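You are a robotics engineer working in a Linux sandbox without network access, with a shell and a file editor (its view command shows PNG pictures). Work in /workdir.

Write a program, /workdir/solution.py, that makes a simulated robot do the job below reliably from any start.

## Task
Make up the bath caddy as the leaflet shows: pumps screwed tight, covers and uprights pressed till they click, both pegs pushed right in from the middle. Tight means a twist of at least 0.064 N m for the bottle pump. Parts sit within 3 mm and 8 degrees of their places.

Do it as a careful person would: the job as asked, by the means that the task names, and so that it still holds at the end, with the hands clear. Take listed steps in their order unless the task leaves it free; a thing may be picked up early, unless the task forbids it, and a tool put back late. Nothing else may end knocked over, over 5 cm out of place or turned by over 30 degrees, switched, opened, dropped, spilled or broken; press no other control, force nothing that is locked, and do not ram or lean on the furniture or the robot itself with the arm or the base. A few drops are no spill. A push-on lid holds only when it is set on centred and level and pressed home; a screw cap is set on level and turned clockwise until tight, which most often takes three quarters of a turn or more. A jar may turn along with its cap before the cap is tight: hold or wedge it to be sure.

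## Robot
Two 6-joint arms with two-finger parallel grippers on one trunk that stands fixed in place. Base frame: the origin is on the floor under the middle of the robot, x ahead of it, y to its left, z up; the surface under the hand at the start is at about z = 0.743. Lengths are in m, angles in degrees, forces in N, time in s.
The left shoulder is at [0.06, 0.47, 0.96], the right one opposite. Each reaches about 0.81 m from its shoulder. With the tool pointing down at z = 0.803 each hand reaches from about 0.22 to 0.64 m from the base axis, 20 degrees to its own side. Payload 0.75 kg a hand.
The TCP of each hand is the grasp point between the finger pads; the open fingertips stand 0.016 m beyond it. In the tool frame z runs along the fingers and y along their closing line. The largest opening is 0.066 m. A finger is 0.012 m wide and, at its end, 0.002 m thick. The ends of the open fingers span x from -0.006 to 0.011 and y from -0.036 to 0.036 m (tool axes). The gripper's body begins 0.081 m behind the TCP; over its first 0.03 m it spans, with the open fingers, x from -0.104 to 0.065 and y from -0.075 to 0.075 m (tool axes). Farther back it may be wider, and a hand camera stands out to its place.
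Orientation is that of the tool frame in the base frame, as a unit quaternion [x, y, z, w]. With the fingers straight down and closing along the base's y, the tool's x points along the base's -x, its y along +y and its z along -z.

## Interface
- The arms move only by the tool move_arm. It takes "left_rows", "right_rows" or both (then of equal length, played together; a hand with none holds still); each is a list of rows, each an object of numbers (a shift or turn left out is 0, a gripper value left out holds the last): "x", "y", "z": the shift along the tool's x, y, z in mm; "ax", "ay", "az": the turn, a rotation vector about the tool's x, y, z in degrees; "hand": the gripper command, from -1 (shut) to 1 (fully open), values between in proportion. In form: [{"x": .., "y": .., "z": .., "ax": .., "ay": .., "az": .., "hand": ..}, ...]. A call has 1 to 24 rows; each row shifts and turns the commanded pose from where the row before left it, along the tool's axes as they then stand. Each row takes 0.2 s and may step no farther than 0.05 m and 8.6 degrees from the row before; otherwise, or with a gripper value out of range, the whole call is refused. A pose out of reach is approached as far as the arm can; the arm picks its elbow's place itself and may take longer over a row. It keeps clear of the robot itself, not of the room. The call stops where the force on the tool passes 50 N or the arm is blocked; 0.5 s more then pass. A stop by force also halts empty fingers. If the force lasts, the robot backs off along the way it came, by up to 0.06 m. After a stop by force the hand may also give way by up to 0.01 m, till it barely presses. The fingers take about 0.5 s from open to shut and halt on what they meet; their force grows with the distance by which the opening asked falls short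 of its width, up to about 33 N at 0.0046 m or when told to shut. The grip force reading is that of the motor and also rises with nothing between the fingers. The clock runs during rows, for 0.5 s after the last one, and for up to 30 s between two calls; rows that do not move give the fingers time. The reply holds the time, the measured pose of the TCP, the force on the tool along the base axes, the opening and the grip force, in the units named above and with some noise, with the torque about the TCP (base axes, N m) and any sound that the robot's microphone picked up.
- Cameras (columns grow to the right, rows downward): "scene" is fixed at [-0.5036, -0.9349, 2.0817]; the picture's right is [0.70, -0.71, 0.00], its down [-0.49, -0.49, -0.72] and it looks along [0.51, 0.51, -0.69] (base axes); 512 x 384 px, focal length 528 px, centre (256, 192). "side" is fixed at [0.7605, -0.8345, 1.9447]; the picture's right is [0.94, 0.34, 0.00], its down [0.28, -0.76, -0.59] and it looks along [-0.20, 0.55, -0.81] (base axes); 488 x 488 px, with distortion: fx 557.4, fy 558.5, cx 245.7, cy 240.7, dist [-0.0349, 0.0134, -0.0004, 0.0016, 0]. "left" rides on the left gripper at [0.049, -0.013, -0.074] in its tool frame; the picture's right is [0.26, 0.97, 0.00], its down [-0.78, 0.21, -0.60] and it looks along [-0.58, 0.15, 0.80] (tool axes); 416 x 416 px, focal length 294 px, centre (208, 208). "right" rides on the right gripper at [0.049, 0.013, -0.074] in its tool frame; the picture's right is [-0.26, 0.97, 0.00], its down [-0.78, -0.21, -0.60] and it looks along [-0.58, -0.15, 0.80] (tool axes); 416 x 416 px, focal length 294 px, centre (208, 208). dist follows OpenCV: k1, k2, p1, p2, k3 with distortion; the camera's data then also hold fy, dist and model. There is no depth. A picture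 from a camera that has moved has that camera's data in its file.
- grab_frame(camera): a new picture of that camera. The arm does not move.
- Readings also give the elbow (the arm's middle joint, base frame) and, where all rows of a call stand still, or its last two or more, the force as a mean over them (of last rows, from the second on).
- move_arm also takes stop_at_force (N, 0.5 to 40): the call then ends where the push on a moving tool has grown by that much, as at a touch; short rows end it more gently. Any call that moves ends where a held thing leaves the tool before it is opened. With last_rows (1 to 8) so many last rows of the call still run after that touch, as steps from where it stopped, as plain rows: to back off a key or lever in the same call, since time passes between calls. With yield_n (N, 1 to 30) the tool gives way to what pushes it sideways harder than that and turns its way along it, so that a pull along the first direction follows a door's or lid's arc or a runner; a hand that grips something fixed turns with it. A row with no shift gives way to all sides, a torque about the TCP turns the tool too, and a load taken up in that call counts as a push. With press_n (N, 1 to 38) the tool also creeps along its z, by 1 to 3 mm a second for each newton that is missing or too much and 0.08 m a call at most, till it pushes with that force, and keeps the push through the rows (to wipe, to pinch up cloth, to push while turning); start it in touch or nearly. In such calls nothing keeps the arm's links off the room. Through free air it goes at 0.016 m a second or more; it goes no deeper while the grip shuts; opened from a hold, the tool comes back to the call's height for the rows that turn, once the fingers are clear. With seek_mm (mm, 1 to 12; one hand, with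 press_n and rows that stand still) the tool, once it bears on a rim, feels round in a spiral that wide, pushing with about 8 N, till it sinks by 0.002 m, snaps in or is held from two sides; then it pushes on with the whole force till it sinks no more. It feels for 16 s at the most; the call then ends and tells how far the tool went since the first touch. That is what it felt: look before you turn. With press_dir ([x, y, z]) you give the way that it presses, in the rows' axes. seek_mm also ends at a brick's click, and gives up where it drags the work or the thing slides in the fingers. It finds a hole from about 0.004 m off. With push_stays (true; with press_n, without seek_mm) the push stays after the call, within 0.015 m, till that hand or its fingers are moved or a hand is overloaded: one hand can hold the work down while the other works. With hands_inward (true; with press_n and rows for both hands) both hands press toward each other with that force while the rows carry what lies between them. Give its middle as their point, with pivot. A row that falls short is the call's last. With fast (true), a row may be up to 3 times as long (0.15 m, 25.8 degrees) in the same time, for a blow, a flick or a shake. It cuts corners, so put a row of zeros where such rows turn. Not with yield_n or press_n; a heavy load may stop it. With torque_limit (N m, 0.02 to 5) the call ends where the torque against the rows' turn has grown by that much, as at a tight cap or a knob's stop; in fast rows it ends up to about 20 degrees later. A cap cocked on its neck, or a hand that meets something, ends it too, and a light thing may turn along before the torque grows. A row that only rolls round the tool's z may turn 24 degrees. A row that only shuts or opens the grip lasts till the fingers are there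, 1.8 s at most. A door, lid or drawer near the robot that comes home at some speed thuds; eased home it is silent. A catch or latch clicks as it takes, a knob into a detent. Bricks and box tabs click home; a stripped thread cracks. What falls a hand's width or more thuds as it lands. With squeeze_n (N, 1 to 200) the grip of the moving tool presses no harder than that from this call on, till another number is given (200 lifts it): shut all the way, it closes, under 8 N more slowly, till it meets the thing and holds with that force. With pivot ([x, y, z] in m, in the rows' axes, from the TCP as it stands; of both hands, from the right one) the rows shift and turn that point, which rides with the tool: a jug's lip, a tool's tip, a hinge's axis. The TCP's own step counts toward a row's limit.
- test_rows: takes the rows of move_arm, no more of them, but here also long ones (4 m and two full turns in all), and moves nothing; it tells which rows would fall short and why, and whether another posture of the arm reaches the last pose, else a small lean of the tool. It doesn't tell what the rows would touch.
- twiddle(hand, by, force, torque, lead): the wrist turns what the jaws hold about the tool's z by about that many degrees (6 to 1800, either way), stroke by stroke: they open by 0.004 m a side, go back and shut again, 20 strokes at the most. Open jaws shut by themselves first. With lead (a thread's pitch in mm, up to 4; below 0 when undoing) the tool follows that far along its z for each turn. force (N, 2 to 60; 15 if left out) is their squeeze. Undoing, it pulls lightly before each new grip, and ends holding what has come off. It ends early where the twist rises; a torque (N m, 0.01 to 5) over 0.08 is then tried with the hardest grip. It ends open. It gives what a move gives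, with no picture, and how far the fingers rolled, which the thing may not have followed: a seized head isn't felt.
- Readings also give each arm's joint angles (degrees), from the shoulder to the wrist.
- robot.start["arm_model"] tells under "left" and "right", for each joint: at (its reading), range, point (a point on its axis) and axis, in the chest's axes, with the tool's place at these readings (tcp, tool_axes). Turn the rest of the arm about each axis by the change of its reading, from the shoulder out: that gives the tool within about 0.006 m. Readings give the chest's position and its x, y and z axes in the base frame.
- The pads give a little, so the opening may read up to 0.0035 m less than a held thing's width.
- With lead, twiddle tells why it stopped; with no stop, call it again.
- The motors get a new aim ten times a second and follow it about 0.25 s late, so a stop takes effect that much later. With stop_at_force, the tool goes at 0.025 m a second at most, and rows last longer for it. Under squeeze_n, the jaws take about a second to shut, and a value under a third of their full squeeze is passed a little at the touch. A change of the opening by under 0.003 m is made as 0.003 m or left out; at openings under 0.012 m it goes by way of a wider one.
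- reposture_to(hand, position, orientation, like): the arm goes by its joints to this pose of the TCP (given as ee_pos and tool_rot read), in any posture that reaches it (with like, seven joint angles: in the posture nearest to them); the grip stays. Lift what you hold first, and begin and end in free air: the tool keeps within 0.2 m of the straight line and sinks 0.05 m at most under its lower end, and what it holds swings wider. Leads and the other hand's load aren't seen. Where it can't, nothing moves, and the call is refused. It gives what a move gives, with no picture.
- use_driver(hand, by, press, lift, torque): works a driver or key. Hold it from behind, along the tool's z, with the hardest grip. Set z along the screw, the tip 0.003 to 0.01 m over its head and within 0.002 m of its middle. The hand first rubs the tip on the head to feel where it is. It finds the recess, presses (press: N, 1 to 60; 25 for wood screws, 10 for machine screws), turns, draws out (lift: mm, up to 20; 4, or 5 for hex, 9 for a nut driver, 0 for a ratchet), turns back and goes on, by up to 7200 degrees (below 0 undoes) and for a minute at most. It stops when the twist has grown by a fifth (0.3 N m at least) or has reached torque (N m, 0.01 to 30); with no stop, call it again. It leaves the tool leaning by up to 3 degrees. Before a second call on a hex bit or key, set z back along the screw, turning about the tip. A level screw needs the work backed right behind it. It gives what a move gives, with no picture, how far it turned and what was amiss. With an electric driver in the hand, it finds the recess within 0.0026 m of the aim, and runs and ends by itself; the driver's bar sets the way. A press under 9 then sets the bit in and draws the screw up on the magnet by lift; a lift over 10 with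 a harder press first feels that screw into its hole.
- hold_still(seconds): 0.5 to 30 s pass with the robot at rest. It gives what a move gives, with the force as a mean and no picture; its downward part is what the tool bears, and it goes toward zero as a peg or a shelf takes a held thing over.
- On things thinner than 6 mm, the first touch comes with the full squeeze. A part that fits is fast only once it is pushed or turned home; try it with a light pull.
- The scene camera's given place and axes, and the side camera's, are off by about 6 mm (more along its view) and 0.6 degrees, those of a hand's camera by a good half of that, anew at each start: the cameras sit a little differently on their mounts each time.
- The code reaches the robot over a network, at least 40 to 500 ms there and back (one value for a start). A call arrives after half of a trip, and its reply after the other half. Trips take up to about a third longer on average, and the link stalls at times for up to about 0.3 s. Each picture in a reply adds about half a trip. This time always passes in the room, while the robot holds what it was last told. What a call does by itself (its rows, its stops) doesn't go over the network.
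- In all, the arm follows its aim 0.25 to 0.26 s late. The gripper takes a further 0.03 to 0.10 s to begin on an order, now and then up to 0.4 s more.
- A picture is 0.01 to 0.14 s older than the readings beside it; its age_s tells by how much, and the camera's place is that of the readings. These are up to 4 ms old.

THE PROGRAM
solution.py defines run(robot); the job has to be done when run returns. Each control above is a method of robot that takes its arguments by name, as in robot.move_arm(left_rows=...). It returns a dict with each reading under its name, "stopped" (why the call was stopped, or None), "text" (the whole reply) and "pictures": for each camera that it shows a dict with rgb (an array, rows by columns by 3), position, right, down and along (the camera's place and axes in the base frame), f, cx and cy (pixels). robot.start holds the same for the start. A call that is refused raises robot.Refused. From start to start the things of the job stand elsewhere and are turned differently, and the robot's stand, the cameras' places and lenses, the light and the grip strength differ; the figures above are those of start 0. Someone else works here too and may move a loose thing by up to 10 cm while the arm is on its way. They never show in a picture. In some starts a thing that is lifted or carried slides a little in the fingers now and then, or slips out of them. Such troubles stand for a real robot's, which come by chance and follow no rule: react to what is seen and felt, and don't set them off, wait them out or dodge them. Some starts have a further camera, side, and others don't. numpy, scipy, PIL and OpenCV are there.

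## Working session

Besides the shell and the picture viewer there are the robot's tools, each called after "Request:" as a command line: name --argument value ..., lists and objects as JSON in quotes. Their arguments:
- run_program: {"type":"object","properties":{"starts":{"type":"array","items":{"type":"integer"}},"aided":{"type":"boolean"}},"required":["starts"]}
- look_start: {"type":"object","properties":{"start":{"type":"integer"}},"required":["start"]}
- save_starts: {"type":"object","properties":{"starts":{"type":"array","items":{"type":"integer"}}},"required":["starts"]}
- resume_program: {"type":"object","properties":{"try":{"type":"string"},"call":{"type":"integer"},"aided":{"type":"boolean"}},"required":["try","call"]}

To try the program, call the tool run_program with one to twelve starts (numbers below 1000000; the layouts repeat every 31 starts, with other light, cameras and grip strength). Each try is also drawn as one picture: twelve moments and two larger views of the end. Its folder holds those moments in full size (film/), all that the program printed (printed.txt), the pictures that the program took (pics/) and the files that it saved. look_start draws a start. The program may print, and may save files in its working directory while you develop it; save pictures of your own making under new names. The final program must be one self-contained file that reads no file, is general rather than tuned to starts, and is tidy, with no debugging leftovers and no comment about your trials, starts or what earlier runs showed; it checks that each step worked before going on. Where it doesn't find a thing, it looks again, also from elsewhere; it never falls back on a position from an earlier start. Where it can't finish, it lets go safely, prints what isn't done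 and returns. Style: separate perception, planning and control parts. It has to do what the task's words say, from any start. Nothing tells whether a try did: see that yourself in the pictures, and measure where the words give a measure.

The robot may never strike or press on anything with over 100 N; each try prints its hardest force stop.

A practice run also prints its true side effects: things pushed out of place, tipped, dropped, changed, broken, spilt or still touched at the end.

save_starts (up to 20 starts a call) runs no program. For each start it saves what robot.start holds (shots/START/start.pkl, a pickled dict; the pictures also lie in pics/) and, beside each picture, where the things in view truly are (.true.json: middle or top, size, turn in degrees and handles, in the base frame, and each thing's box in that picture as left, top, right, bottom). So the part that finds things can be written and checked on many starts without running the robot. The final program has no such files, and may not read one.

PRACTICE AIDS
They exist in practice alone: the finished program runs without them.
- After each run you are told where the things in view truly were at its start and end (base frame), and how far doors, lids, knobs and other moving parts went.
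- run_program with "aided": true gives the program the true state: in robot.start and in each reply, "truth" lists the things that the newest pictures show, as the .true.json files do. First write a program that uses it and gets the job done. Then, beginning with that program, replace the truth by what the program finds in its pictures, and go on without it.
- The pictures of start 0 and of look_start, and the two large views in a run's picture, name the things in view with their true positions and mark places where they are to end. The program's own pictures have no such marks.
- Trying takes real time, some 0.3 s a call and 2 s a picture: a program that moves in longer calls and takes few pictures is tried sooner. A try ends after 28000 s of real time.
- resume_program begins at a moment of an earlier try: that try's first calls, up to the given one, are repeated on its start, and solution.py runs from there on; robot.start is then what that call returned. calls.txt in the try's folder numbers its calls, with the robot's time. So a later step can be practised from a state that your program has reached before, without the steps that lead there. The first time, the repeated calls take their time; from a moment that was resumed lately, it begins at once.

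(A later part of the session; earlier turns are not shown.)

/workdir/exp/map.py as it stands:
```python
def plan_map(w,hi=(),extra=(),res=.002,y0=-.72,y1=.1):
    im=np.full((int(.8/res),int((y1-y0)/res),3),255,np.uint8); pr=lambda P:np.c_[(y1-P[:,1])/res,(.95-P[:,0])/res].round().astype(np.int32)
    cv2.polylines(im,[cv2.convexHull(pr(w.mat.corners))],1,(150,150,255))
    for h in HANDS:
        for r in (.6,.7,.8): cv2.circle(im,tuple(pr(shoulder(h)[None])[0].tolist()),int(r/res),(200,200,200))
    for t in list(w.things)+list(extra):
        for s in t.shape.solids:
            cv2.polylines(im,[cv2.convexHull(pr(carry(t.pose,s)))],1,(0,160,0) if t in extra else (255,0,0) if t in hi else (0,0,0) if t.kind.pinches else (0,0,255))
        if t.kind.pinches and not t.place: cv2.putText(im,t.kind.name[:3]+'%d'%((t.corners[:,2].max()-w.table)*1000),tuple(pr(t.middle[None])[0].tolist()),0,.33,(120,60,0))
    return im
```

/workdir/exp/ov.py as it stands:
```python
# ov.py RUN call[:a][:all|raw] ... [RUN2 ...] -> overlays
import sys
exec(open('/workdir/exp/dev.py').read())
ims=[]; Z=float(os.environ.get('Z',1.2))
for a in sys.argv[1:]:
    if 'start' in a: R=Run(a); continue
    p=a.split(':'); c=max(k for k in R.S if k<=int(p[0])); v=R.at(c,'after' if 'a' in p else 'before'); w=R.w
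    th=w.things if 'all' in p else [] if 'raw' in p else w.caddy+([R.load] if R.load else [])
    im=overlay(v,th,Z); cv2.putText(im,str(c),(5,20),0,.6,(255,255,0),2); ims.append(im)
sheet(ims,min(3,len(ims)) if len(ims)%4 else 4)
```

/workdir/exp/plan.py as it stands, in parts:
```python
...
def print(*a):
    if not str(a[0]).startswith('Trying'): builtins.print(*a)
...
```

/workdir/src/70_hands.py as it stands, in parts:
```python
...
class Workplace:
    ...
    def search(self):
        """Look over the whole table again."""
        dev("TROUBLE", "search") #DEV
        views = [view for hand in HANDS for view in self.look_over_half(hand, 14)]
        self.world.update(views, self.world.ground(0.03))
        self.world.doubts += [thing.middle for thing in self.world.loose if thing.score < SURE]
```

View /workdir/tmp/m.png

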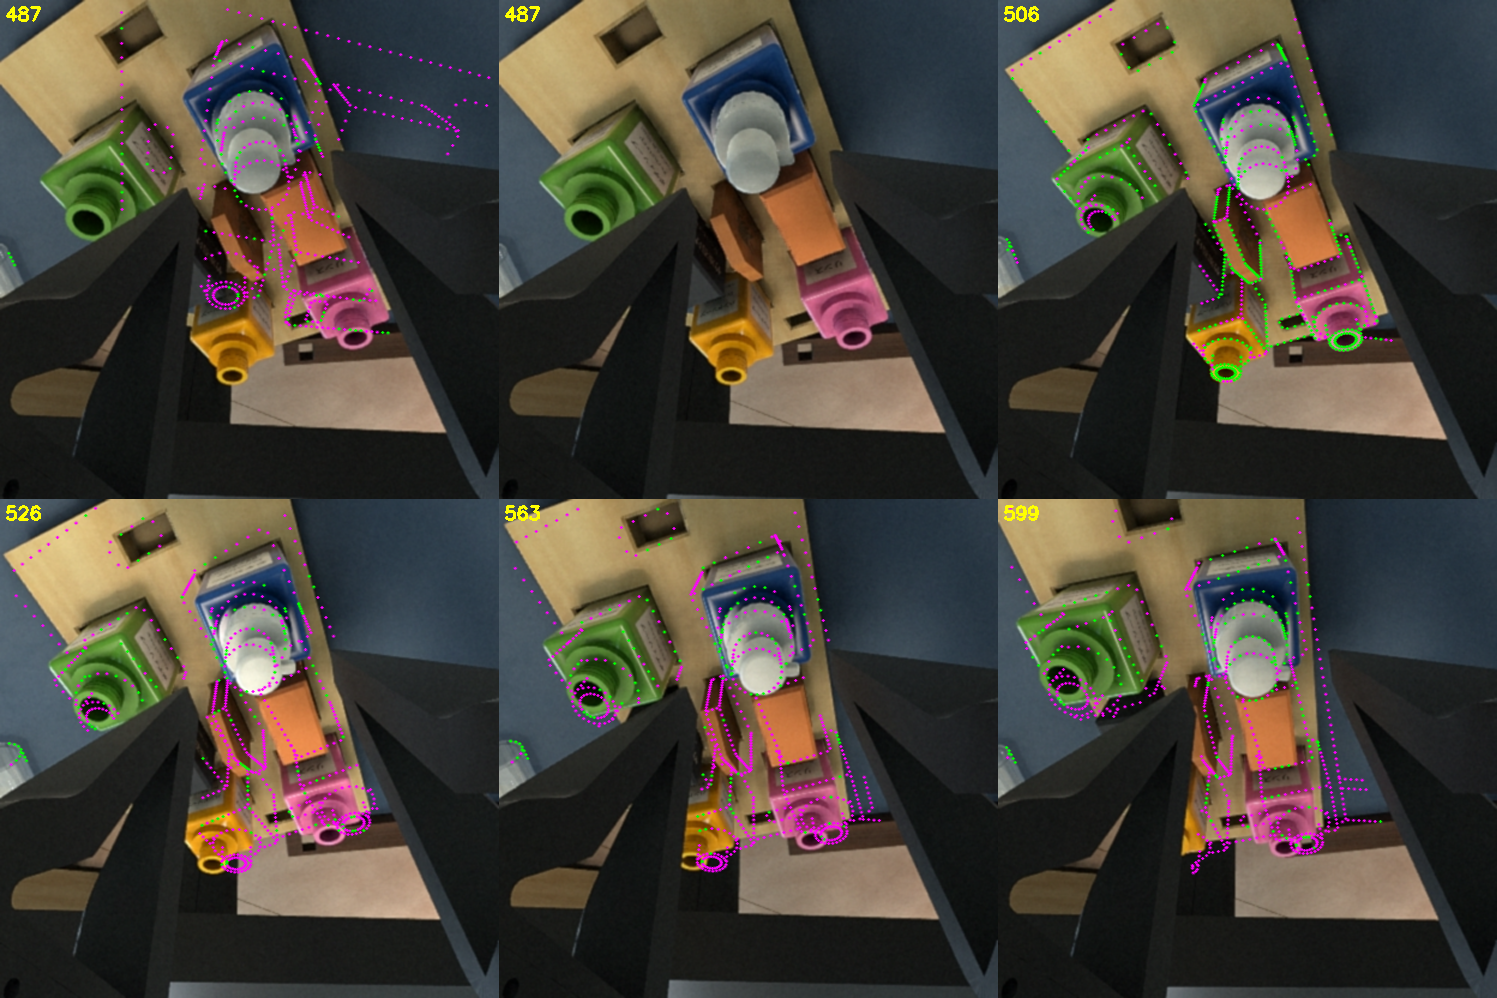

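```bash
cd /workdir; tools/lg 038_start3 906 946 | cut -c1-150 | head -30; grep -n "def track" -A32 src/40_views.py; cat src/60_arm.py
```

```text
906 put [0.5 -2.5 0.7 0.1 0 -0.3]
909 MOVE pump left 6 final cost 1.46 2.18 at [548.2 535.2 744.4] tilt 46.0 q [27 47 93 -60 56 129]
913 sight pump 0.92 [7.8 1.3]
913 TROUBLE things have moved at the pump
913 MOVE pump left 10 final cost 0.43 2.31 at [541.5 531.1 744.5] tilt 14.8 q [15 40 92 -20 45 88]
915 sight pump 0.91 [2.3 0.7]
918 down [-1.7 -1.3 -1.8 -0.3 0.5 -0.1] op 50.0 50.2
920 shut [-0.3 -0.1 0.8 0 0.3 0.1] op 25.2 26.2
921 lift [-0.3 0.4 19.1 0.2 0.2 0]
924 load 0.91 [-1.3 0 -0.3 0.2 0.5 0.7] op 25.2
927 load 0.82 [0 0 0 -0 0.2 -0.2] op 25.2
927 caddy 0.71 179 [1.3 0.5 -1.4 -0.2 0.2 -1.6]
927 host [0 0 -0]
930 over [-0.1 -0.2 -0.1 -0 -0.2 -0.1]
931 gate 67.5 [-0.3 -0.5 58.1 -0.1 0.1 -0.1]
936 over [-1.2 0.6 -1.5 0.3 0.4 -0.1]
937 gate 8.06 [1.1 -2.3 6 -0.7 -0.1 0]
939 rubbed
940 gate 8.06 [-0.2 -0.5 -0.3 -0.1 -0.2 -0.2]
941 bottom [0.3 -1 -0.2 -0.3 -0.1 -0]
946 caddy 0.60 209 [-0.3 0.6 -0.2 -0.1 0 0.2]
946 host [0.2 -0.8 0]
946 inspect 0.85 [0.7 0.7] [-0.5 -1.1 6.3]
946 TROUBLE the hand does not get there
946 TROUBLE the hand does not get there
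946 TROUBLE the hand does not get there
946 TROUBLE the hand does not get there
946 TROUBLE the hand does not get there
222:def track(things, views, others, spread, scatter, enough, frame=None):
223-    """Fit things where they are thought to be and, while the support is not enough, from places scattered round."""
224-    frame = shift(*things[0].middle) if frame is None else frame
225-    jolts = np.random.default_rng(0).normal(size=(24, 6)) * scatter * np.linspace(0, 1, 24)[:, None] ** 0.3
226-    return best_fit(things, views, others, spread, frame, jolts, 0.08, enough)
227-
228-
229-def fit_lengthwise(thing, views, others, spread):
230-    """Fit a thing; if it is long and lies level, also from places along its length, since its sides match anywhere."""
231-    extent = np.ptp(thing.shape.corners, axis=0)
232-    along = thing.pose[:3, extent.argmax()]
233-    slender = extent.max() > 3 * np.median(extent) and abs(along[2]) < 0.4
234-    jolts = np.outer((0, 8, -8, 16, -16, 24, -24, 34, -34) if slender else 0, np.r_[along[:2] * MM, np.zeros(4)])
235-    return best_fit([thing], views, others, spread, shift(*thing.middle), jolts, 0.015)
236-
237-
238-def best_views(thing, views, count):
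239-    """The views that show most of a thing, from close by and from different sides."""
240-    points = carry(thing.pose, thing.shape.points[::max(1, len(thing.shape.points) // 30)])
241-    sights = np.array([view.eye for view in views]) - thing.middle
242-    merit = np.array([np.mean(view.room_at(points) > 1) for view in views]) / np.linalg.norm(sights, axis=1)
243-    chosen = []
244-    while len(chosen) < count and merit.max() > 0:
245-        chosen.append(merit.argmax())
246-        merit *= np.clip(angle_between(sights, sights[chosen[-1]]) / 25, 0.3, 1)
247-        merit[chosen[-1]] = 0
248-    return [views[i] for i in chosen]
# ======================================================================================================
# Control: one arm
# ======================================================================================================

FRICTION = np.array([0.3, 0.6, 0.45, 0.22, 0.15, 0.3])      # degrees by which a moving joint trails its aim
STIFFNESS = np.radians([43, 265, 227, 78, 37, 10.4])        # N m for each degree that it is held back
ROW_AXES = ("x", "y", "z", "ax", "ay", "az")
REST = {"x": 0.0}


def grip_row(opening):
    return {"hand": float(np.clip(2 * opening / FULL_OPENING - 1, -1, 1))}


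def eased(hand, aims, pace):
    """Poses, one for each row, that lead through the postures at up to pace mm a row, easing in and out."""
    aims, marks = measure_path(hand, aims, pace, min(7.8, pace / 2))
    for count in itertools.count(1):
        speeds = np.minimum(np.arange(count, 0, -1) ** 1.5 / 7, np.minimum(np.arange(count) + 0.5, 1))
        if speeds.sum() >= marks[-1]:
            return forward(hand, respace(aims, marks, np.cumsum(speeds) * marks[-1] / speeds.sum()))


class Arm:
    """Moves one tool to where it truly should be, allowing for the joints' give and friction."""

    def __init__(self, robot, hand, calibration):
        self.robot, self.hand, self.calibration = robot, hand, calibration
        self.bias, self.friction = np.zeros(6), FRICTION
        self.load = self.load_pose = None       # the thing in the fingers, and its pose in the tool's frame
        self.grasp = None                       # the tool's pose on that thing as it was planned
        self.lost = None                        # a load that has slipped out
        self.clicks = 0
        self.note(robot.start)
        self.anchor()

    @property
    def tool(self):
        return self.calibration.tool(self.motors)

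    @property
    def posture(self):
        return self.motors + joint_step(self.hand, self.motors, forward(self.hand, self.motors), self.tool)

    @property
    def shut(self):
        return self.opening < MM

    @property
    def torque(self):
        return abs(np.dot(self.reply[f"{self.hand}_wrist_torque"], self.tool[:3, 2]))

    def note(self, reply):
        self.reply = reply
        self.motors, self.opening = read_joints(self.hand, reply), reply[f"{self.hand}_opening"]
        heard = reply["text"].partition("heard:")[2]
        self.clicks += "click" in heard or "snap" in heard
        if self.load:
            self.load.pose = self.tool @ self.load_pose

    def outline(self):
        """Points all over the gripper and its load, in the tool's frame."""
        points = gripper_points(self.opening)
        return np.vstack([points, carry(self.load_pose, self.load.shape.skin)]) if self.load else points

    def aim_for(self, motors, way=0.0):
        """The command that brings the motors to these angles when they come the given way."""
        return motors - droop(self.hand, motors) + self.bias + self.friction * np.clip(way / 0.05, -1, 1)

    def anchor(self, aim=None):
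        """Command a posture outright, by default the present one: rows let the command drift, and stops lose it."""
        self.aim, self.adrift = self.aim_for(self.motors) if aim is None else aim, 0
        pose = self.commanded = forward(self.hand, self.aim)
        try:
            self.note(self.robot.reposture_to(hand=self.hand, position=pose[:3, 3].tolist(),
                                              orientation=Rotation.from_matrix(pose[:3, :3]).as_quat().tolist(),
                                              like=list(self.reply[f"{self.hand}_joint angles"])))
        except self.robot.Refused as refusal:
            print(f"The {self.hand} arm keeps its command: {refusal}")

    def rows_through(self, poses, axes=ROW_AXES):
        """Rows that take the command through the poses, rounded as the robot rounds them."""
        rows = []
        for pose in poses:
            step = unscrew(inverse(self.commanded) @ pose)
            step = np.r_[(step[:3] / MM).round(1), np.degrees(step[3:]).round(2)] * np.isin(ROW_AXES, axes)
            self.commanded = self.commanded @ screw(np.r_[step[:3] * MM, np.radians(step[3:])])
            rows.append(dict(zip(ROW_AXES, step.tolist())))
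        return rows

    def play(self, rows, **options):
        """Play rows; returns why they were stopped, or None if they all ran."""
        for first in range(0, len(rows), 24):
            self.note(self.robot.move_arm(**{f"{self.hand}_rows": rows[first:first + 24]}, **options))
            self.adrift += 1
            if self.reply["stopped"] or "out of reach" in self.reply["text"]:
                reason = self.reply["stopped"] or "out of reach"
                self.anchor()
                return reason
        return None

    def send(self, rows, **options):
        reason = self.play(rows, **options)
        if self.load and (self.shut or "left the tool" in str(reason)):
            self.lost, self.load = self.load, None
            self.jaws(self.opening + 10 * MM)       # the fingers may have shut on something else
            raise Trouble(f"the {self.lost.kind.name} has slipped out of the fingers")
        if reason:
            raise Trouble(f"the {self.hand} arm was stopped ({reason})")

    def command(self, aims, pace, rest=1, opening=None):
        rows = self.rows_through(eased(self.hand, np.vstack([self.aim, *aims]), pace))
        if opening:
            rows[len(rows) // 2].update(grip_row(opening))
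        self.aim = aims[-1]
        self.send(rows + [REST] * rest)

    def follow(self, postures, pace=40.0, free=True, opening=None):
        """Pass through the postures; in free air, learn from where the joints come to rest."""
        path = [self.motors] + [self.calibration.motors_for(q) for q in postures]
        aims = [self.aim_for(motors, motors - before) for before, motors in zip(path, path[1:])]
        self.command(aims, pace, opening=opening)
        if free:
            if self.adrift > 5:
                self.anchor(self.aim)
            way = path[-1] - path[-2]
            self.learn(path[-1], np.sign(way) * (np.abs(way) > 0.05))

    def learn(self, motors, way):
        """Correct the joints' bias and friction by how far the driven ones have missed."""
        miss = np.abs(way) * np.clip(motors - self.motors, -0.4, 0.4)
        self.bias = np.clip(self.bias + 0.15 * miss, -1.2, 1.2)
        self.friction = np.clip(self.friction + 0.1 * miss * way, 0.3 * FRICTION, 2 * FRICTION)

    def line(self, start, goal):
        """Postures on the straight way between two poses."""
        gap = pose_gap(start, goal)
        count = 1 + int(max(np.linalg.norm(gap[:3]) / 0.008, np.linalg.norm(gap[3:]) / 0.05))
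        postures = posture(self.hand, blend(start, goal, np.r_[0.15, 1:count + 1] / count))
        if joint_margin(postures[-1]) < -5 or np.abs(postures[-1] - self.motors).max() > 150:
            raise Trouble(f"the {self.hand} arm does not reach")
        return postures[joint_margin(postures) > -99]

    def glide(self, *goals, pace=15.0, free=True):
        """Go straight from pose to pose."""
        self.follow(np.vstack([self.line(*leg) for leg in zip((self.tool, *goals), goals)]), pace, free)

    def settle(self, goal, points, tolerance, tries=3):
        """Nudge the joints until points that ride with the tool are, seen from above, where the goal has them."""
        motors = self.calibration.motors_for(self.line(goal, goal)[-1])
        for _ in range(tries):
            miss = (carry(self.tool, points) - carry(goal, points)) * [1, 1, 0.4]
            if np.linalg.norm(miss, axis=-1).max() < tolerance:
                break
            way = motors - self.motors
            way = np.sign(way) * (np.abs(way) > [0.03, 0.06, 0.05, 0.06, 0.06, 0.1])
            self.command([self.aim_for(motors, way)], 5.0)
            self.learn(motors, way)

    def bear_down(self, pose, force):
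        """Push straight down with a force on what the fingertips touch at that pose, by aiming beyond it."""
        motors = self.calibration.motors_for(self.line(pose, pose)[-1])
        push = -force * UP
        torque = np.degrees(jacobian(self.hand, motors)).T @ np.r_[push, np.cross(pose[:3, 2] * FINGERTIP, push)]
        self.command([self.aim_for(motors, torque) + torque / STIFFNESS], 5.0, rest=2)

    def relax(self):
        self.command([self.aim_for(self.motors)], 10.0, rest=0)

    def roll(self, angle, pace, lead=0.0, **options):
        """Roll the tool clockwise about its z, advancing lead mm a turn; returns why that was stopped, or None."""
        angles = np.linspace(0, angle, int(abs(angle) / pace) + 2)[1:]
        poses = self.commanded @ turn("z", angles) @ shift(z=lead * MM * angles / 360)
        rolled = self.aim + [0, 0, 0, 0, 0, angle]
        self.aim = rolled + joint_step(self.hand, rolled, forward(self.hand, rolled), poses[-1])
        return self.play(self.rows_through(poses, ("z", "az")), **options)

    def jaws(self, opening, squeeze=200):
        """Open the fingers that wide, or with 0 shut them on a thing with the given squeeze."""
        self.send([grip_row(opening)] + [REST] * (1 if opening else 3), squeeze_n=squeeze)

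    def look(self):
        picture = self.robot.grab_frame(camera=self.hand)["pictures"][self.hand]
        return View(picture, self.hand, self.motors, self.opening).locate(self.calibration)
```

```bash
cd /workdir; cat exp/harness.py; ls runs/038_start3 | head -20; sed -n 468,474p runs/038_start3/calls.txt | cut -c1-260
```

```text
import time,os,traceback
np.set_printoptions(precision=1,suppress=True,linewidth=250)
MD=np.r_[[1000]*3,[57.3]*3]
class H: calls=0; t=0; log=None; world=None; shots=[]; troubles=0; t0=time.time()
class Quit(Exception): pass
def fmt(a):
    if isinstance(a,(float,np.floating)): return '%.2f'%a if abs(a)<10 else '%.1f'%a
    if isinstance(a,(tuple,list,np.ndarray)): return '['+' '.join(('%.1f'%x).replace('.0','') for x in np.ravel(a))+']'
    return str(a)
def dev(*a):
    if H.log is None: H.log=open('log.txt','w')
    print(f'{H.calls} {H.t:.0f}s',*map(fmt,a),file=H.log,flush=True)
    if H.shots and H.world and H.shots[-1]['call']==H.calls: H.shots[-1]['after']=things_to(H.world.things)
    if a[0]=='TROUBLE':
        H.troubles+=1
        if H.troubles>CFG.get('troubles',25): raise Quit()
class Spy:
    def __init__(s,r): s.r=r; s.start=r.start; s.Refused=r.Refused
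    def __getattr__(s,n):
        def f(**k):
            H.calls+=1; r=getattr(s.r,n)(**k); H.t=r.get('time',H.t)
            x=[l for l in r['text'].split('\n') if l and not l.startswith(('time','left','right','chest','stops so far'))]
            if n!='grab_frame' and (x or r['stopped']): dev('   >>',' | '.join(x).replace('; the commanded pose is now the measured one','')[:200])
            return r
        return f
_look=Arm.look
def look_(s):
    v=_look(s); H.shots.append(dict(call=H.calls,hand=s.hand,motors=s.motors,opening=s.opening,before=things_to(H.world.things),load=H.world.things.index(s.load) if s.load else None)); v.call=H.calls; return v
Arm.look=look_
_cmd=Arm.command; H.ctl=[]
def cmd_(s,aims,pace,**k):
    e=dict(h=s.hand,a0=s.aim.copy(),m0=s.motors,aims=np.array(aims),bias=s.bias.copy(),fr=s.friction.copy(),pace=pace,who=[f.name for f in traceback.extract_stack(limit=5)][:-1],load=s.load.kind.name if s.load else '',call=H.calls)
    _cmd(s,aims,pace,**k); H.ctl.append(dict(e,m=s.motors))
Arm.command=cmd_
def checkpoint(job,tag):
    dev('=====',tag,'cpu %.0f real %.0f'%(time.process_time(),time.time()-H.t0))
    world_to(job.world,f'cp{H.calls}.pkl',finished=[PLACES.index(p) for p in job.finished],ctl={h:(a.bias,a.friction) for h,a in job.arms.items()},calls=H.calls)
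    if tag=='survey': world_to(job.world,'world.pkl',views=[[v.call for v in g] for g in getattr(job,'views',())]); dev(' '.join(f'{t.kind.name[:3]}{t.score*100:.0f}' for t in job.world.things),'k',job.world.scale,'lack',str([k for k in KINDS if job.world.lacking(KINDS[k])]))
    if str(tag) in CFG.get('stop',()): raise Quit()
def run(robot):
    robot=Spy(robot); cp=CFG.get('resume')
    H.world=w=world_from(cp) if cp else World(robot.start)
    if cp: H.calls=w.extra['calls']
    job=Job(robot,w)
    if cp:
        job.finished={PLACES[i] for i in w.extra['finished']}
        for h in w.extra.get('ctl',()): job.arms[h].bias,job.arms[h].friction=w.extra['ctl'][h]
    try:
        job.make_up_caddy(); checkpoint(job,'end'); job.persist(4,job.withdraw)
    except Quit: pass
    except Exception: print(traceback.format_exc()[-700:]); dev(traceback.format_exc())
    finally: pickle.dump(H.shots,open('shots.pkl','wb')); pickle.dump(H.ctl,open('ctl.pkl','wb'))
    print('done',len(job.finished),'of 20; troubles',H.troubles,'cpu %.0f'%time.process_time())
def print(*a,**k):
    import builtins
    if not str(a[0]).startswith('Trying'): builtins.print(*a,**k)
calls.txt
cp114.pkl
cp148.pkl
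cp171.pkl
cp203.pkl
cp224.pkl
cp257.pkl
cp317.pkl
cp342.pkl
cp400.pkl
cp599.pkl
cp714.pkl
cp890.pkl
ctl.pkl
film
film.png
log.txt
pics
printed.txt
shots.pkl
468 961.8 s move_arm
469 963.5 s move_arm
470 966.0 s move_arm
471 968.9 s move_arm
472 970.9 s move_arm
473 974.2 s move_arm
474 975.9 s move_arm
```

```bash
cd /workdir; cat > exp/snug.py <<'E'
import glob,re
for f in sorted(glob.glob('runs/03[5-9]_*/log.txt')+glob.glob('runs/04*/log.txt')):
    L=open(f).read().split('\n'); out=[]; state=0
    for i,l in enumerate(L):
        if ' stroke ' in l and 'True False' in l and state==0:
            w=l.split(); tq=L[i-1].split()[3]; st='S' if 'torque grew' in L[i-2] else '-'
            run=[x.split()[3] for x in L[max(0,i-8):i-1] if ' twist ' in x]
            cur=f"{float(w[4]):.0f}{st}({run[-1] if run else ''}>{tq})"; state=1
        elif state and ' caddy ' in l:
            m=re.search(r'(-?[\d.]+)\]',l); out.append(cur+':'+(m.group(1) if m else 'LOST')); state=0
    if out: print(f.split('/')[1][4:],' '.join(out))
E
python exp/snug.py
```

```text
start19 710S(0.15>0.04):-6.6 712S(0.12>0.02):0.3 710S(0.17>0.03):0.6 714S(0.16>0.08):-2.6
start23 706S(0.15>0.05):-0.3 703S(0.14>0.00):-4.4 703S(0.10>0.05):-4.4 707S(0.13>0.01):LOST 2S(>0.08):-5.5
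start24 742S(0.10>0.09):-0.3 744S(0.12>0.05):0.8 741S(0.08>0.02):-0.2 742S(0.16>0.05):0
start25 796S(0.16>0.00):-0.1 798S(0.12>0.01):0.3 798S(0.18>0.02):-0.2 797S(0.08>0.02):-0.3
start26 620S(0.11>0.00):-0.1 623S(0.12>0.08):0.2 619S(0.10>0.01):-0.3 619S(0.12>0.05):0.2
start27 767S(0.14>0.12):-0.4 705S(0.11>0.05):-0 772S(0.16>0.02):-0.5 766S(0.15>0.01):0.2
start28 628S(0.08>0.09):-0.1 618S(0.07>0.07):-0.2 622S(0.05>0.02):-0.2 620S(0.06>0.03):0
start30 642S(0.19>0.00):-0.2 643S(0.26>0.08):0.1 642S(0.20>0.02):0 645S(0.27>0.01):-0.1
start37 831S(0.11>0.02):-0.9 838S(0.13>0.00):-5.8 834S(0.12>0.04):0.5 842S(0.17>0.01):-0
start49 710S(0.05>0.09):-0.3 707S(0.14>0.06):0.2 722S(0.07>0.05):-0.1 706S(0.07>0.07):0
start54 692S(0.16>0.04):0.4 610S(0.16>0.03):-0.2 714S(0.13>0.04):0.2 5S(0.11>0.05):-0.2
start2 619S(0.09>0.03):-0.1 620S(0.05>0.11):-0.2 620S(0.17>0.01):-0.1 619S(0.08>0.02):-0
start3 798-(0.13>0.55):LOST 3S(>0.04):LOST 3S(>0.02):LOST 2S(>0.03):-5.8 798S(0.14>0.11):LOST 3S(>0.06):-5.4 789S(0.12>0.02):LOST 3S(>0.02):LOST 2S(>0.02):-4.8
start4 862S(0.11>0.01):0.2 856S(0.19>0.02):-0.2 855S(0.12>0.07):-0.8 782S(0.22>0.01):-0.1
start7 758S(0.11>0.05):-0.7 833S(0.14>0.12):-0 837S(0.09>0.00):0.5 838S(0.11>0.04):-0.2
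```

```bash
cd /workdir; tools/lg 038_start2 815 860 | grep -v "host\|over" | tail -22; echo; tools/lg 038_start6 195 230 ; echo; tools/lg 038_start8 128 146; tools/lg 038_start8 222 250; grep -n "def best_fit" -A16 src/40_views.py
```

```text
818 caddy 0.50 85 [0.4 -0.3 1.6 0.1 0.1 -0.7]
821 gate 45.1 [-1.4 -0.2 33.6 -0.1 0.5 -0.1]
823 gate 23.1 [0.1 -0.1 13.3 0 -0.1 -0]
824 bottom [1.3 1.3 3.9 0.6 -0.1 -0.3]
829 caddy 0.65 199 [-0.4 -0.3 -0.1 0.1 -0.1 -0]
829 inspect 0.64 [0.8 2.2] [0.8 1.3 4.6]
831 caddy 0.68 145 [-0.4 0.1 -1 0.1 -0.1 0.4]
834 press 10 [-0.7 -0.2 -3.3 -0 0.2 -0.2] [0.5 1 10.3]
835 press 17 [-0.8 -0.3 -3.5 -0 0.2 -0.2] [4 3 16.3]
836 press 24 [-0.8 -0.3 -3.6 -0 0.2 -0.2] [6.4 3.7 23.7]
837    >> heard: snap
837 press 31 [-1 -0.2 -4.8 0 0.2 -0.2] [-0.4 -1.7 27.8]
841 caddy 0.75 147 [0.1 -0.4 -0.7 -0.2 -0.1 -0.1]
841 inspect 0.79 [1.4 1.4] [1.2 1.4 -0.6]
848 down [-1.7 1 -1 0.2 0.5 0.1] op 64.2 64.0
850 shut [1.7 -1.6 2.3 -0.1 -0.6 -0.3] op 39.9 40.0
851 lift [0.7 -0.1 19.9 0.1 0.2 -0]
854 load 0.84 [0.5 -0 0.4 0 -1 0.2] op 39.9
854 TROUBLE the hand does not get there
856 load 0.81 [-0.1 -0 0 -0 0.3 -0.1] op 39.9
857 put [0.4 0.1 0 -0.2 -0 0.4]
860 Traceback (most recent call last):

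195 caddy 0.91 370 [-0.2 0 0.6 -0 0.1 -0.1]
195 watch 0.83 [0.4 0.5 -0.2 0.4 -0.2 0.4] foot [-0.3 -0.3 -0 0.2 -0.2 -0.5]
197 over [-0.4 -0.3 -1 -0 0.1 -0]
198 gate 20.6 [0.3 0.1 11.3 0 -0.3 0.1]
199 bottom [0.2 0.5 -0.6 0 -0.1 0.1]
203 unshown 51
203 inspect False [0 0] [-0 0 0]
210 caddy 0.92 366 [0.4 -0.2 -0.3 0.1 0 0.3]
210 inspect more 0.78 [0.8 0.5] [0.1 -0.6 -0.7]
210 ===== front black soap cpu 79 real 386
210 MOVE black soap right 111 final cost 13.6 18.1 at [722.5 -118.2 774.7] tilt 53.0 q [32 66 44 -38 22 78]
212 sight black soap 0.73 [2.3 2.4]
216 down [0.2 0.1 -1 -0.2 0 0.1] op 41.0 41.3
217 shut [0.2 0.2 -0.8 -0.1 -0 -0.1] op 33.8 36.3
218 lift [-1.1 -6.5 12.3 -0.1 0.2 0.1]
220 load 0.28 [1.7 -0.2 2 0.1 -2.9 -0] op 31.0
220 TROUBLE the black soap is askew in the fingers
223 load 0.28 [4.5 0.1 0.6 -0.1 5.6 1.1] op 29.3
224 put [1.3 0.5 4 0.1 -0.1 -0.1]
228 Traceback (most recent call last):

130 MOVE base left 7 via cost 0.14 0.29 at [491.6 70.4 744.6] tilt 15.0 q [-39 55 61 -14 55 -123]
135 sight base 0.95 [0.4 0.1]
138 down [1.2 -0.8 2.2 -0.2 -0.2 0.1] op 66.1 66.0
140 shut [-1.4 1.4 -0.9 0.3 0.2 -0.3] op 44.1 44.1
141 lift [-2.2 2.7 12.6 0.5 0.5 -0.1]
142    >> stopped in row 7 (left hand): the held thing left the tool
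144 TROUBLE the base has slipped out of the fingers
222 gate 21.0 [-0.7 -1.8 11.5 -0.3 0.1 0.2]
223 bottom [-0.5 -0.2 -0.3 -0 0.2 -0.1]
228 caddy 0.88 134 [-0.4 -1.5 -0.5 0.2 -0.3 0.1]
228 inspect 0.82 [1.9 0.3] [-1.4 0.1 -1.2]
228 ===== back orange soap cpu 90 real 431
228 MOVE orange soap right 160 final cost 7.85 8.60 at [744.2 -292.3 759.6] tilt 35.5 q [16 66 42 -5 37 -141]
231 sight orange soap 0.91 [1.8 0]
234 down [0.9 0.1 2.1 0.1 -0.4 -0] op 66.1 66.0
235 shut [2.6 0.9 6 0 -0.5 -0] op 51.1 56.3
236 lift [-3.6 -6.7 12.1 0.1 0.9 -0.2]
239 load 0.47 [-1 -1.4 8.3 -2.4 -10.5 1.4] op 50.0
239 TROUBLE the orange soap is askew in the fingers
242 load 0.50 [1.7 1.3 -4.9 1.5 3.8 -0.6] op 50.0
243 put [2.9 -2.3 -0 -0.2 -0.4 -0.3]
247 Traceback (most recent call last):
209:def best_fit(things, views, others, spread, frame, jolts, handicap, enough=1.0):
210-    """Fit things from one jolted start after another until the support is enough, and keep the best fit."""
211-    start, best = things[0].pose, (-1.0, 0.0, None)
212-    for jolt in jolts:
213-        move_together(things, frame @ screw(jolt) @ inverse(frame) @ start @ inverse(things[0].pose))
214-        support = fit_things(things, views, others, spread, (9, 5, 3, 2), frame)
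215-        best = max(best, (support - handicap * jolt.any(), support, things[0].pose), key=lambda trial: trial[0])
216-        if best[1] >= enough:
217-            break
218-    move_together(things, best[2] @ inverse(things[0].pose))
219-    return best[1]
220-
221-
222-def track(things, views, others, spread, scatter, enough, frame=None):
223-    """Fit things where they are thought to be and, while the support is not enough, from places scattered round."""
224-    frame = shift(*things[0].middle) if frame is None else frame
225-    jolts = np.random.default_rng(0).normal(size=(24, 6)) * scatter * np.linspace(0, 1, 24)[:, None] ** 0.3
```

```bash
cd /workdir; cat src/54_grasps.py
```

```text
# ======================================================================================================
# Planning: grasps, and moves by way of the table
# ======================================================================================================

PAD = np.array([3.5, 0, 8]) * MM        # the spot between the pads where a thing is held
FINGERTIP = 16.6 * MM
CLOSING = {"x": turn("z", 90), "y": np.eye(4), "z": turn("x", 90)}
SPARES = (24, 15, 9, 5)                 # millimetres by which the fingers may open wider than a thing
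TABLE_RISE = 0.05


@dataclass(eq=False)
class Hold:
    """A way for a hand to meet a thing at some pose."""
    hand: str
    grasp: int              # holds with the same hand and grasp have the thing the same way in the fingers
    tool: np.ndarray
    posture: np.ndarray
    above: np.ndarray       # the posture from which the tool comes down in a straight line
    width: float
    cost: float
    opening: float = None   # how wide the fingers can open there, once that has been worked out

    @property
    def way_up(self):
        return (forward(self.hand, self.above) - self.tool)[:3, 3]


def leaning(frame, leans):
    """Tool poses that close along the frame's y, come down its z or lean from it, and face either way."""
    return np.array([frame @ turn("y", lean) @ TOOL_DOWN @ turn("z", flip) for lean in leans for flip in (0, 180)])


@functools.cache
def grasps(kind, scale):
    """The tool's poses on a thing, with the width held and a cost for each."""
    rows = []
    for pinch, shallow in itertools.product(kind.pinches, (0, 1)):
        frame = shift(*np.array(pinch.point) * MM * scale) @ turn("z", pinch.spin) @ CLOSING[pinch.axis]
        leans = range(-60, 61, 15) if pinch.sunk else range(0, 360 if kind.period == 360 else 181, 15)
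        width = pinch.width * MM * scale
        rows += [(tool, width, pinch.cost + 0.6 * shallow)
                 for tool in leaning(frame, leans) @ shift(*-PAD - shallow * 4 * MM * UP)
                 if pinch.sunk or kind.shape.distance(carry(tool, gripper_points(width + 2 * MM))).min() > 0]
    return tuple(np.array(column) for column in zip(*rows))


def reachable(tools, names, widths, costs, rise, least_margin=1.0):
    """The holds at those of the tool poses that an arm can come down on from rise higher."""
    costs = costs + 0.5 * (angle_between(tools[:, :3, 2], -UP) / 45) ** 2 + 4 * np.abs(tools[:, 2, 1])
    costs = costs + np.clip(-tools[:, 2, 0], 0, 1)          # the camera sees little from the lower side
    ways = UP - tools[:, :3, 1] * tools[:, 2:3, 1] * (np.abs(tools[:, 2:3, 1]) > 0.15)     # up along the pads' faces
    stages = np.array([shift(*(height * ways / ways[:, 2:]).T) @ tools for height in (0, rise / 2, rise)])
    found = []
    for hand in HANDS:
        low, _, high = postures = posture(hand, stages)
        margin, sweep = joint_margin(postures).min(0), np.abs(high - low).max(1)
        total = costs + np.interp(margin, (-2, 1, 10), (4, 0.9, 0)) + sweep / 100 + np.abs(low[:, 3]) / 400
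        found += [Hold(hand, names[i], tools[i], low[i], high[i], widths[i], total[i])
                  for i in np.flatnonzero((margin > least_margin) & (sweep < 57 - 2 * least_margin))]
    return found


def grasps_at(world, kind, pose):
    """The tool poses, from above, on a thing at a pose, with the number, width and cost of each one's grasp."""
    tools, widths, costs = grasps(kind, world.scale)
    poses = alike(kind, pose)
    slopes = np.einsum("pk,gkj->pgj", poses[:, 2, :3], tools[:, :3, :3])
    p, g = np.nonzero((np.abs(slopes[..., 1]) < 0.6) & (slopes[..., 2] < 0.05))
    return poses[p] @ tools[g], g, widths[g], costs[g]


def holds(world, kind, pose, rise, least_margin=1.0):
    """All the ways in which the hands reach a thing at a pose, whatever may be in the way."""
    return reachable(*grasps_at(world, kind, pose), rise, least_margin)


def skewed_holds(world, thing, rise):
    """Holds that meet a thing askew, so that it has to turn into line as the fingers shut."""
    tools, names, widths, costs = grasps_at(world, thing.kind, thing.pose)
    found = []
    for lean, spin in itertools.product(range(-30, 31, 10), range(-45, 46, 15)):
        skew = about(PAD, turn("z", spin) @ turn("x", lean))
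        slant = angle_between(skew[:3, 1], [0, 1, 0])
        needed = (widths + 16 * MM * np.sin(np.radians(slant))) / np.cos(np.radians(slant))
        fit = needed < FULL_OPENING - 5 * MM
        found += reachable(tools[fit] @ skew, names[fit], needed[fit], costs[fit] + 1 + slant / 5, rise, -1.0)
    found = sorted(found, key=lambda hold: hold.cost)[:3000]
    return [hold for hold in found
            if thing is world.base or thing.distance(carry(hold.tool, gripper_points(hold.width + 4 * MM))).min() > 0]


def vet(world, found, obstacles, spares=SPARES):
    """Choose how wide the fingers open at each hold, and add to its cost what the lack of room is worth."""
    for hand in {hold.hand for hold in found}:
        group = [hold for hold in found if hold.hand == hand]
        postures, widths = np.array([hold.posture for hold in group]), np.array([hold.width for hold in group])
        rooms, openings = np.full(len(group), -np.inf), widths.copy()
        index = np.arange(len(group))
        for spare in spares:
            index = index[rooms[index] < spare / 2 + 1]
            if len(index):
                trial = np.minimum(widths[index] + spare * MM, FULL_OPENING)
                gaps = clearance(world, hand, postures[index], gripper_points(trial), obstacles + [TRUNK]) / MM
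                openings[index] = np.where(gaps > rooms[index] + 0.1, trial, openings[index])
                rooms[index] = np.maximum(rooms[index], np.minimum(gaps, spare / 2 + 1))
                index = index[gaps > -25]
        shut_rooms = clearance(world, hand, postures, gripper_points(widths), obstacles) / MM
        for hold, room, shut_room, opening in zip(group, rooms, shut_rooms, openings):
            hold.opening, room = opening, min(room, 2 * shut_room)
            hold.cost += (max(8 - room, 0) / 4) ** 2 if room > 0.3 else np.inf


def best_of_each_grasp(world, found, obstacles):
    """For each hand and grasp the cheapest of the holds that has room."""
    waiting, best = sorted(found, key=lambda hold: hold.cost), {}
    while waiting:
        vet(world, waiting[:150], obstacles)
        for hold in waiting[:150]:
            best[hold.hand, hold.grasp] = min(best.get((hold.hand, hold.grasp), hold), hold, key=lambda hold: hold.cost)
        bound = min(hold.cost for hold in best.values()) + 9
        waiting = [hold for hold in waiting[150:] if hold.cost <= min(bound, best.get((hold.hand, hold.grasp), hold).cost)]
    return [hold for hold in best.values() if hold.cost < np.inf]


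def best_pair(takes, leaves):
    """The cheapest way to take a thing and leave it with the same grasp: its cost and the two holds."""
    cheapest = {(hold.hand, hold.grasp): hold for hold in sorted(takes, key=lambda hold: -hold.cost)}
    pairs = ((cheapest.get((leave.hand, leave.grasp)), leave) for leave in leaves)
    return min(((take.cost + leave.cost, take, leave) for take, leave in pairs if take),
               key=lambda pair: pair[0], default=(np.inf, None, None))


@dataclass
class Move:
    """The first leg of the cheapest way to bring a thing somewhere."""
    thing: Thing
    take: Hold
    destination: np.ndarray
    cost: float
    final: bool


def best_chain(world, thing, chains, bound=np.inf):
    """The best of some chains of stations, each with a cost of its own; holds are vetted only when they lead."""
    queue = sorted((cost, i) for i, (cost, _) in enumerate(chains))
    while queue and queue[0][0] < bound:
        estimate, i = heapq.heappop(queue)
        own_cost, stations = chains[i]
        legs = [best_pair(*pair) for pair in zip(stations, stations[1:])]
        cost = own_cost + sum(leg[0] for leg in legs)
        if cost <= estimate + 0.3:
            unvetted = {hold: None for leg in legs for hold in leg[1:] if hold.opening is None}
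            if not unvetted:
                _, take, leave = legs[0]
                destination = leave.tool @ inverse(grasps(thing.kind, world.scale)[0][leave.grasp])
                return Move(thing, take, destination, cost, len(legs) == 1)
            vet(world, list(unvetted), world.others(thing))
        heapq.heappush(queue, (cost, i))
    return None


def free_poses(world, thing, rests, count):
    """Random poses on the mat, within easy reach, that leave a thing well clear of all else."""
    rng, tries = world.rng, 25 * count
    attitudes = np.array([resting_pose(thing.kind, rest, world.scale) for rest in rests])
    spots = np.c_[rng.uniform(0.26, 0.7, tries), rng.uniform(-0.6, 0.6, tries), np.full(tries, world.table)]
    poses = shift(*spots.T) @ turn("z", rng.uniform(0, 360, tries)) @ attitudes[rng.integers(len(rests), size=tries)]
    poses = poses[reach_to(spots) < 0.69]
    points = carry(poses, thing.shape.skin[::len(thing.shape.skin) // 50])
    obstacles = [*world.others(thing), FAR_SIDE]
    gaps = np.minimum(distance_to(obstacles, points, 0.04), -world.mat.distance(points)).min(1)
    return poses[gaps > 0.028][:count]


def table_rests(thing):
    """The ways in which a thing may safely be left on the table."""
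    rests = [rest for rest in thing.kind.rests if not rest.hidden]
    if thing.kind.name in ("pump", "upright"):
        return rests[:1] + [rest for rest in rests[1:] if rest is thing.rest and rest.firm]
    return rests


def pick_rise(thing):
    """How far a thing is lifted straight up, to come out of any rack."""
    return 0.08 if thing.kind.name in ("pump", "upright") and thing.pose[2, 2] > 0.7 else TABLE_RISE


def least_cost(found):
    return min((hold.cost for hold in found), default=np.inf)


def takes_of(world, thing, skewed=False):
    """The holds by which a thing can be picked up; those that have failed on it cost more."""
    rise = pick_rise(thing)
    found = skewed_holds(world, thing, rise) if skewed else holds(world, thing.kind, thing.pose, rise, -1.0)
    for hold in found:
        hold.cost += 0.7 * world.failures[thing.kind, hold.hand, hold.grasp]
    return best_of_each_grasp(world, found, world.others(thing))


def plan_move(world, thing, takes, goal, rise):
    """A move of a thing to the goal, or to a spot on the table from which a new grasp gets it there."""
    leaves = best_of_each_grasp(world, holds(world, thing.kind, goal, rise), world.others(thing))
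    direct = best_chain(world, thing, [(0, (takes, leaves))])
    bound = direct.cost if direct else np.inf
    if 3.5 + least_cost(takes) + least_cost(leaves) >= bound:
        return direct
    for count in (150, 700):
        stops = [(np.linalg.norm(pose[:3, 3] - thing.middle), holds(world, thing.kind, pose, TABLE_RISE))
                 for pose in free_poses(world, thing, table_rests(thing), count)]
        move = best_chain(world, thing, [(3 + way, (takes, stop, leaves)) for way, stop in stops], bound) or direct
        if move:
            return move
    firsts = sorted(stops, key=lambda stop: best_pair(takes, stop[1])[0])[:30]
    seconds = sorted(stops, key=lambda stop: best_pair(stop[1], leaves)[0])[:30]
    return best_chain(world, thing, [(6 + way, (takes, stop, then, leaves))
                                     for way, stop in firsts + stops[:20] for _, then in seconds + stops[20:40]])


def plan_clearing(world, thing, coming):
    """A move of a thing to a free spot nearby, where some coming things will leave room to take it again."""
    takes = takes_of(world, thing) or takes_of(world, thing, skewed=True)
    rests = [thing.rest] if thing.rest in table_rests(thing) else table_rests(thing)
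    with world.supposing(coming):
        chains = [(4 * np.linalg.norm(pose[:3, 3] - thing.middle), (takes, holds(world, thing.kind, pose, TABLE_RISE)))
                  for pose in free_poses(world, thing, rests, 150)]
        return best_chain(world, thing, chains)


def will_be_hemmed_in(world, thing):
    """Whether a part lies so near the base that it will be hard to take once its turn has come."""
    if world.base.distance(thing.middle) > 0.17:
        return False
    with world.supposing(gone=world.loose):
        cost = least_cost(takes_of(world, thing))
        with world.supposing(world.parts_before(thing)):
            return least_cost(takes_of(world, thing)) >= max(5.0, cost + 2)


def plan_sidestep(world, arm):
    """The level shift, mostly none, that gets an arm's load out from under the leaflet before it is lifted."""
    thing, leaflet = arm.load, world.named("leaflet")
    shadow = carry(thing.pose, thing.shape.skin) * [1, 1, 0] + (world.table + MM) * UP
    if distance_to(leaflet, shadow, 0.01).min() > 0.006:
        return np.zeros(3)
    steps = np.vstack([circle(2 * length, 0, 24) for length in np.arange(0.01, 0.08, 0.01)])
    covered = np.mean(0.01 - distance_to(leaflet, steps[:, None] + shadow, 0.01), 1)
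    gaps = distance_to(world.others(thing, *leaflet), steps[:, None] + carry(arm.tool, arm.outline()), 0.003).min(1)
    beyond_reach = joint_margin(posture(arm.hand, shift(*steps.T) @ arm.tool)) < -2
    return steps[np.argmin(np.linalg.norm(steps, axis=1) + 3 * np.sqrt(covered) - 10 * gaps + beyond_reach)]


def in_the_way(world, thing, found):
    """The loose things that keep the fingers from the best of some holds on a thing, and the room that it needs."""
    loose = [other for other in world.loose if other is not thing]
    found = best_of_each_grasp(world, found, world.others(thing, *loose))
    if not found:
        return [], []
    hold = min(found, key=lambda hold: hold.cost)
    points = carry(hold.tool, gripper_points(hold.opening))
    room = solid("room", np.vstack([points, points * [1, 1, 0]]) / MM)
    return [other for other in loose if other.distance(points).min() < MM], [room]


def best_hold(world, candidates, obstacles, spares):
    """The cheapest of some holds once they are vetted."""
    waiting, vetted = sorted(candidates, key=lambda hold: hold.cost), []
    while waiting and waiting[0].cost < least_cost(vetted):
        vet(world, waiting[:50], obstacles, spares)
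        vetted, waiting = vetted + waiting[:50], waiting[50:]
    if least_cost(vetted) == np.inf:
        raise Trouble("the hand does not get there")
    return min(vetted, key=lambda hold: hold.cost)


def plain_holds(tools, width, rise, costs=0.0, hands=HANDS):
    found = reachable(tools, np.zeros(len(tools)), np.full(len(tools), width), costs, rise, -2.0)
    return [hold for hold in found if hold.hand in hands]


def plan_leave(world, arm, poses, rise):
    """A hold at which an arm leaves its load, just as it sits in the fingers, at the nearest of some poses."""
    thing = arm.load
    tools = np.reshape([alike(thing.kind, pose) for pose in poses], (-1, 4, 4)) @ inverse(arm.load_pose)
    ways = np.linalg.norm(tools[:, :3, 3] - thing.middle, axis=1)
    return best_hold(world, plain_holds(tools, arm.opening + MM, rise, 4 * ways, [arm.hand]), world.others(thing), SPARES)


def plan_unloading(world, arm):
    """A pose on the table at which an arm can leave its load: flat if the grasp allows, else nearly so."""
    flat = [rest.attitude for rest in arm.load.kind.rests if not rest.hidden]
    tipped = [turn("y", lean) @ TOOL_DOWN @ arm.load_pose for lean in (-45, 45)]
    for attitudes, lift in itertools.product((flat[:1], flat, tipped), (0, 6, 14)):
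        poses = free_poses(world, arm.load, [Rest(attitude, lift=lift) for attitude in attitudes], 100)
        with contextlib.suppress(Trouble):
            return plan_leave(world, arm, poses, TABLE_RISE).tool @ arm.load_pose
    raise Trouble(f"there is no room to put the {arm.load.kind.name} down")


def plan_press(world, thing):
    """A hold at which the fingertips stand on the middle of a thing's top."""
    top = thing.pose @ shift(z=thing.shape.corners[:, 2].max())
    tools = np.vstack([leaning(frame, range(-50, 51, 10)) for frame in alike(thing.kind, top)])
    lower_edge = PAD[0] - 5 * MM * np.clip(tools[:, 2, 0] / 0.15, -1, 1)
    width = 15 * MM if thing.kind.name == "cover" else 11 * MM
    return best_hold(world, plain_holds(tools @ shift(-lower_edge, 0, -FINGERTIP), width, 0.035), world.others(thing), (1,))


def plan_squeeze(world, peg):
    """A hold at which the fingers close on a peg's head and the far side of its tenon, over the peg's point."""
    seat, size = world.seat(peg.place), MM * world.scale
    gap = max(0.0, -(inverse(seat) @ peg.pose)[0, 3])
    middle = min(-5.1 * size - min(gap, 3 * MM) / 2, 28 * MM - gap - 21.8 * size)
    tools = leaning(seat @ shift(middle, 0, 10 * size) @ CLOSING["x"], range(-60, 61, 10)) @ shift(-PAD[0], 0, -FINGERTIP)
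    tools = shift(z=5 * MM * np.abs(tools[:, 2, 0])) @ tools
    width = 2 * (middle + gap + 21.8 * size)
    return best_hold(world, plain_holds(tools, width, 0.035), world.others(*world.caddy), (16,))


def plan_stroke(world, pump):
    """A hold on a pump's collar from straight above, and how far the wrist can then turn clockwise."""
    hand = nearer_hand(pump.middle)
    tool = shift(*carry(pump.pose, [0, 0, 61 * MM * world.scale]) + FINGERTIP * UP) @ TOOL_DOWN
    tools = tool @ turn("z", np.arange(-160, 161, 10) - np.nan_to_num(posture(hand, tool)[5]))
    width, spare = 26 * MM * world.scale, 16
    clear = clearance(world, hand, posture(hand, tools), gripper_points(width + spare * MM),
                      world.others(*world.caddy)) > 0.004
    stretches, _ = ndimage.label(clear)
    longest = np.flatnonzero(stretches == np.bincount(stretches, clear).argmax())
    hold = best_hold(world, plain_holds(tools[longest[:1]], width, 0.047, hands=[hand]), [], (spare,))
    return hold, 10.0 * (len(longest) - 1)


def stations_for_base(world):
    """Places for the base from which a hand can screw on every pump, best first, with the loose things in the way."""
    base = world.base
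    x, y, spin = (grid.ravel() for grid in np.meshgrid(np.arange(0.3, 0.53, 0.008), np.arange(-0.2, 0.201, 0.008),
                                                       np.arange(-120, 121, 5)))
    poses = np.vstack([[base.pose], shift(x, y, world.table) @ turn("z", heading(base.pose[:, 0]) + spin)])
    necks = carry(poses, np.array([(*pocket, 0) for pocket in BOTTLE_POCKETS.values()]) * MM * world.scale)
    reach = reach_to(necks).max(1)
    wrist_reach = reach_to(carry(poses, [[-0.24, 0, 0], [0.24, 0, 0]])).max(1)      # the uprights come from the ends
    overhang = world.mat.distance(carry(poses, base.shape.corners[::2])).max(1)
    costs = (np.r_[0, 2 + np.abs(spin) / 120] + 3 * np.linalg.norm(poses[:, :3, 3] - base.pose[:3, 3], axis=1)
             + 2 * poses[:, 0, 0] ** 2 + 6 * np.abs(poses[:, 1, 3]) + 12 * np.abs(poses[:, 0, 3] - 0.4)
             + np.dot([80, 40, 40], np.clip([reach - 0.555, wrist_reach - 0.56, overhang + 0.01], 0, 1)))
    fit = (reach < 0.587) & (overhang < 0.025)
    poses, costs, others = poses[fit], costs[fit], world.others(base)
    half, to_base = base.shape.corners.max(0)[:2], inverse(poses)
    gaps = np.array([(np.abs(carry(to_base, carry(thing.pose, thing.shape.skin[::3]))[..., :2]) - half).max(-1).min(-1)
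                     for thing in others])
    fixed = np.array([[thing in world.fixtures] for thing in others])
    costs += np.where(gaps < 0.01, np.where(fixed, np.inf, 2.5), np.clip(1 - gaps / 0.025, 0, 1)).sum(0)
    return [(poses[i], [thing for thing, gap in zip(others, gaps[:, i]) if gap < 0.01])
            for i in np.argsort(costs)[:1500] if costs[i] < np.inf]
```

```bash
cd /workdir; export OMP_NUM_THREADS=1; tools/lg 038_start2 700 860 "MOVE|=====|TROUB"; cat exp/why.py; sed -n 1,200p exp/dev.py | grep -n "^def \|^class " ; python exp/ov.py 038_start6 212:a:all 220:a 223:a 038_start8 231:a:all 239:a 242:a && echo OK
```

```text
725 ===== back left cover cpu 127 real 1415
725 MOVE cover left 10 final cost 0.39 2.19 at [347 81 759.3] tilt 15.0 q [-58 51 68 9 74 -150]
730 TROUBLE things have moved at the cover
745 MOVE cover left 10 final cost 1.09 2.89 at [346.8 81 759.4] tilt 15.0 q [-58 51 68 9 74 -149]
784 ===== back right cover cpu 137 real 1522
784 MOVE cover left 12 via cost 0.08 5.54 at [353.8 255.6 759.2] tilt 0.00 q [-37 25 118 -0 37 -73]
802 MOVE cover right 8 final cost 1.11 2.20 at [409.7 69.6 759.2] tilt 30.0 q [65 60 54 -30 50 65]
841 ===== front left cover cpu 144 real 1619
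841 MOVE cover left 12 final cost 0.10 2.50 at [354.5 367.4 759.3] tilt 0.00 q [-19 19 131 0 31 15]
854 TROUBLE the hand does not get there
# why.py RUN/cpN ... : why the next place has no plan; map -> tmp/m.png
exec(open('/workdir/exp/dev.py').read()); exec(open('/workdir/exp/map.py').read())
ims=[]; S=lambda H:'%d/%.1f%s'%(len(H),least_cost(H),''.join(sorted({h.hand[0] for h in H})))
for f in sys.argv[1:]:
    w=world_from(f'/workdir/runs/{f}.pkl'); p=next(p for i,p in enumerate(PLACES) if i not in w.extra['finished'])
    H=holds(w,KINDS[p.part],w.landing(p),p.rise(w.scale)); print(f,p,'k %.3f'%w.scale,'lack',[k for k in KINDS if w.lacking(KINDS[k])])
    for t in w.spares(p):
        print(' ',t.middle,'reach %.3f up %.2f score %.2f'%(reach_to(t.middle),t.pose[2,2],t.score),'leaves',S(H),S(best_of_each_grasp(w,H,w.others(t))),'takes',S(holds(w,t.kind,t.pose,pick_rise(t))),S(takes_of(w,t)),'skew',S(skewed_holds(w,t,.05)),S(takes_of(w,t,True)),'drag',bool(plan_drag(w,t)))
    ims.append(plan_map(w,w.named(p.part),y0=-.62,y1=.6,res=.0024))
sheet(ims,min(3,len(ims)))
4:def World0(mounts):
6:def load(run):
11:def ortho(views,z,x0=.2,x1=.92,y0=-.7,y1=.7,res=.0015):
18:def draw(im,pr,things):
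22:def sheet(ims,c,f='/workdir/tmp/m.png'):
24:def virt(v,p,half,size,up=UP):
30:def compare(w,truth):
42:class Run:
50:def overlay(v,things,z=2):
55:def survey_of(run):
58:def survey_of0(run):
OK
```

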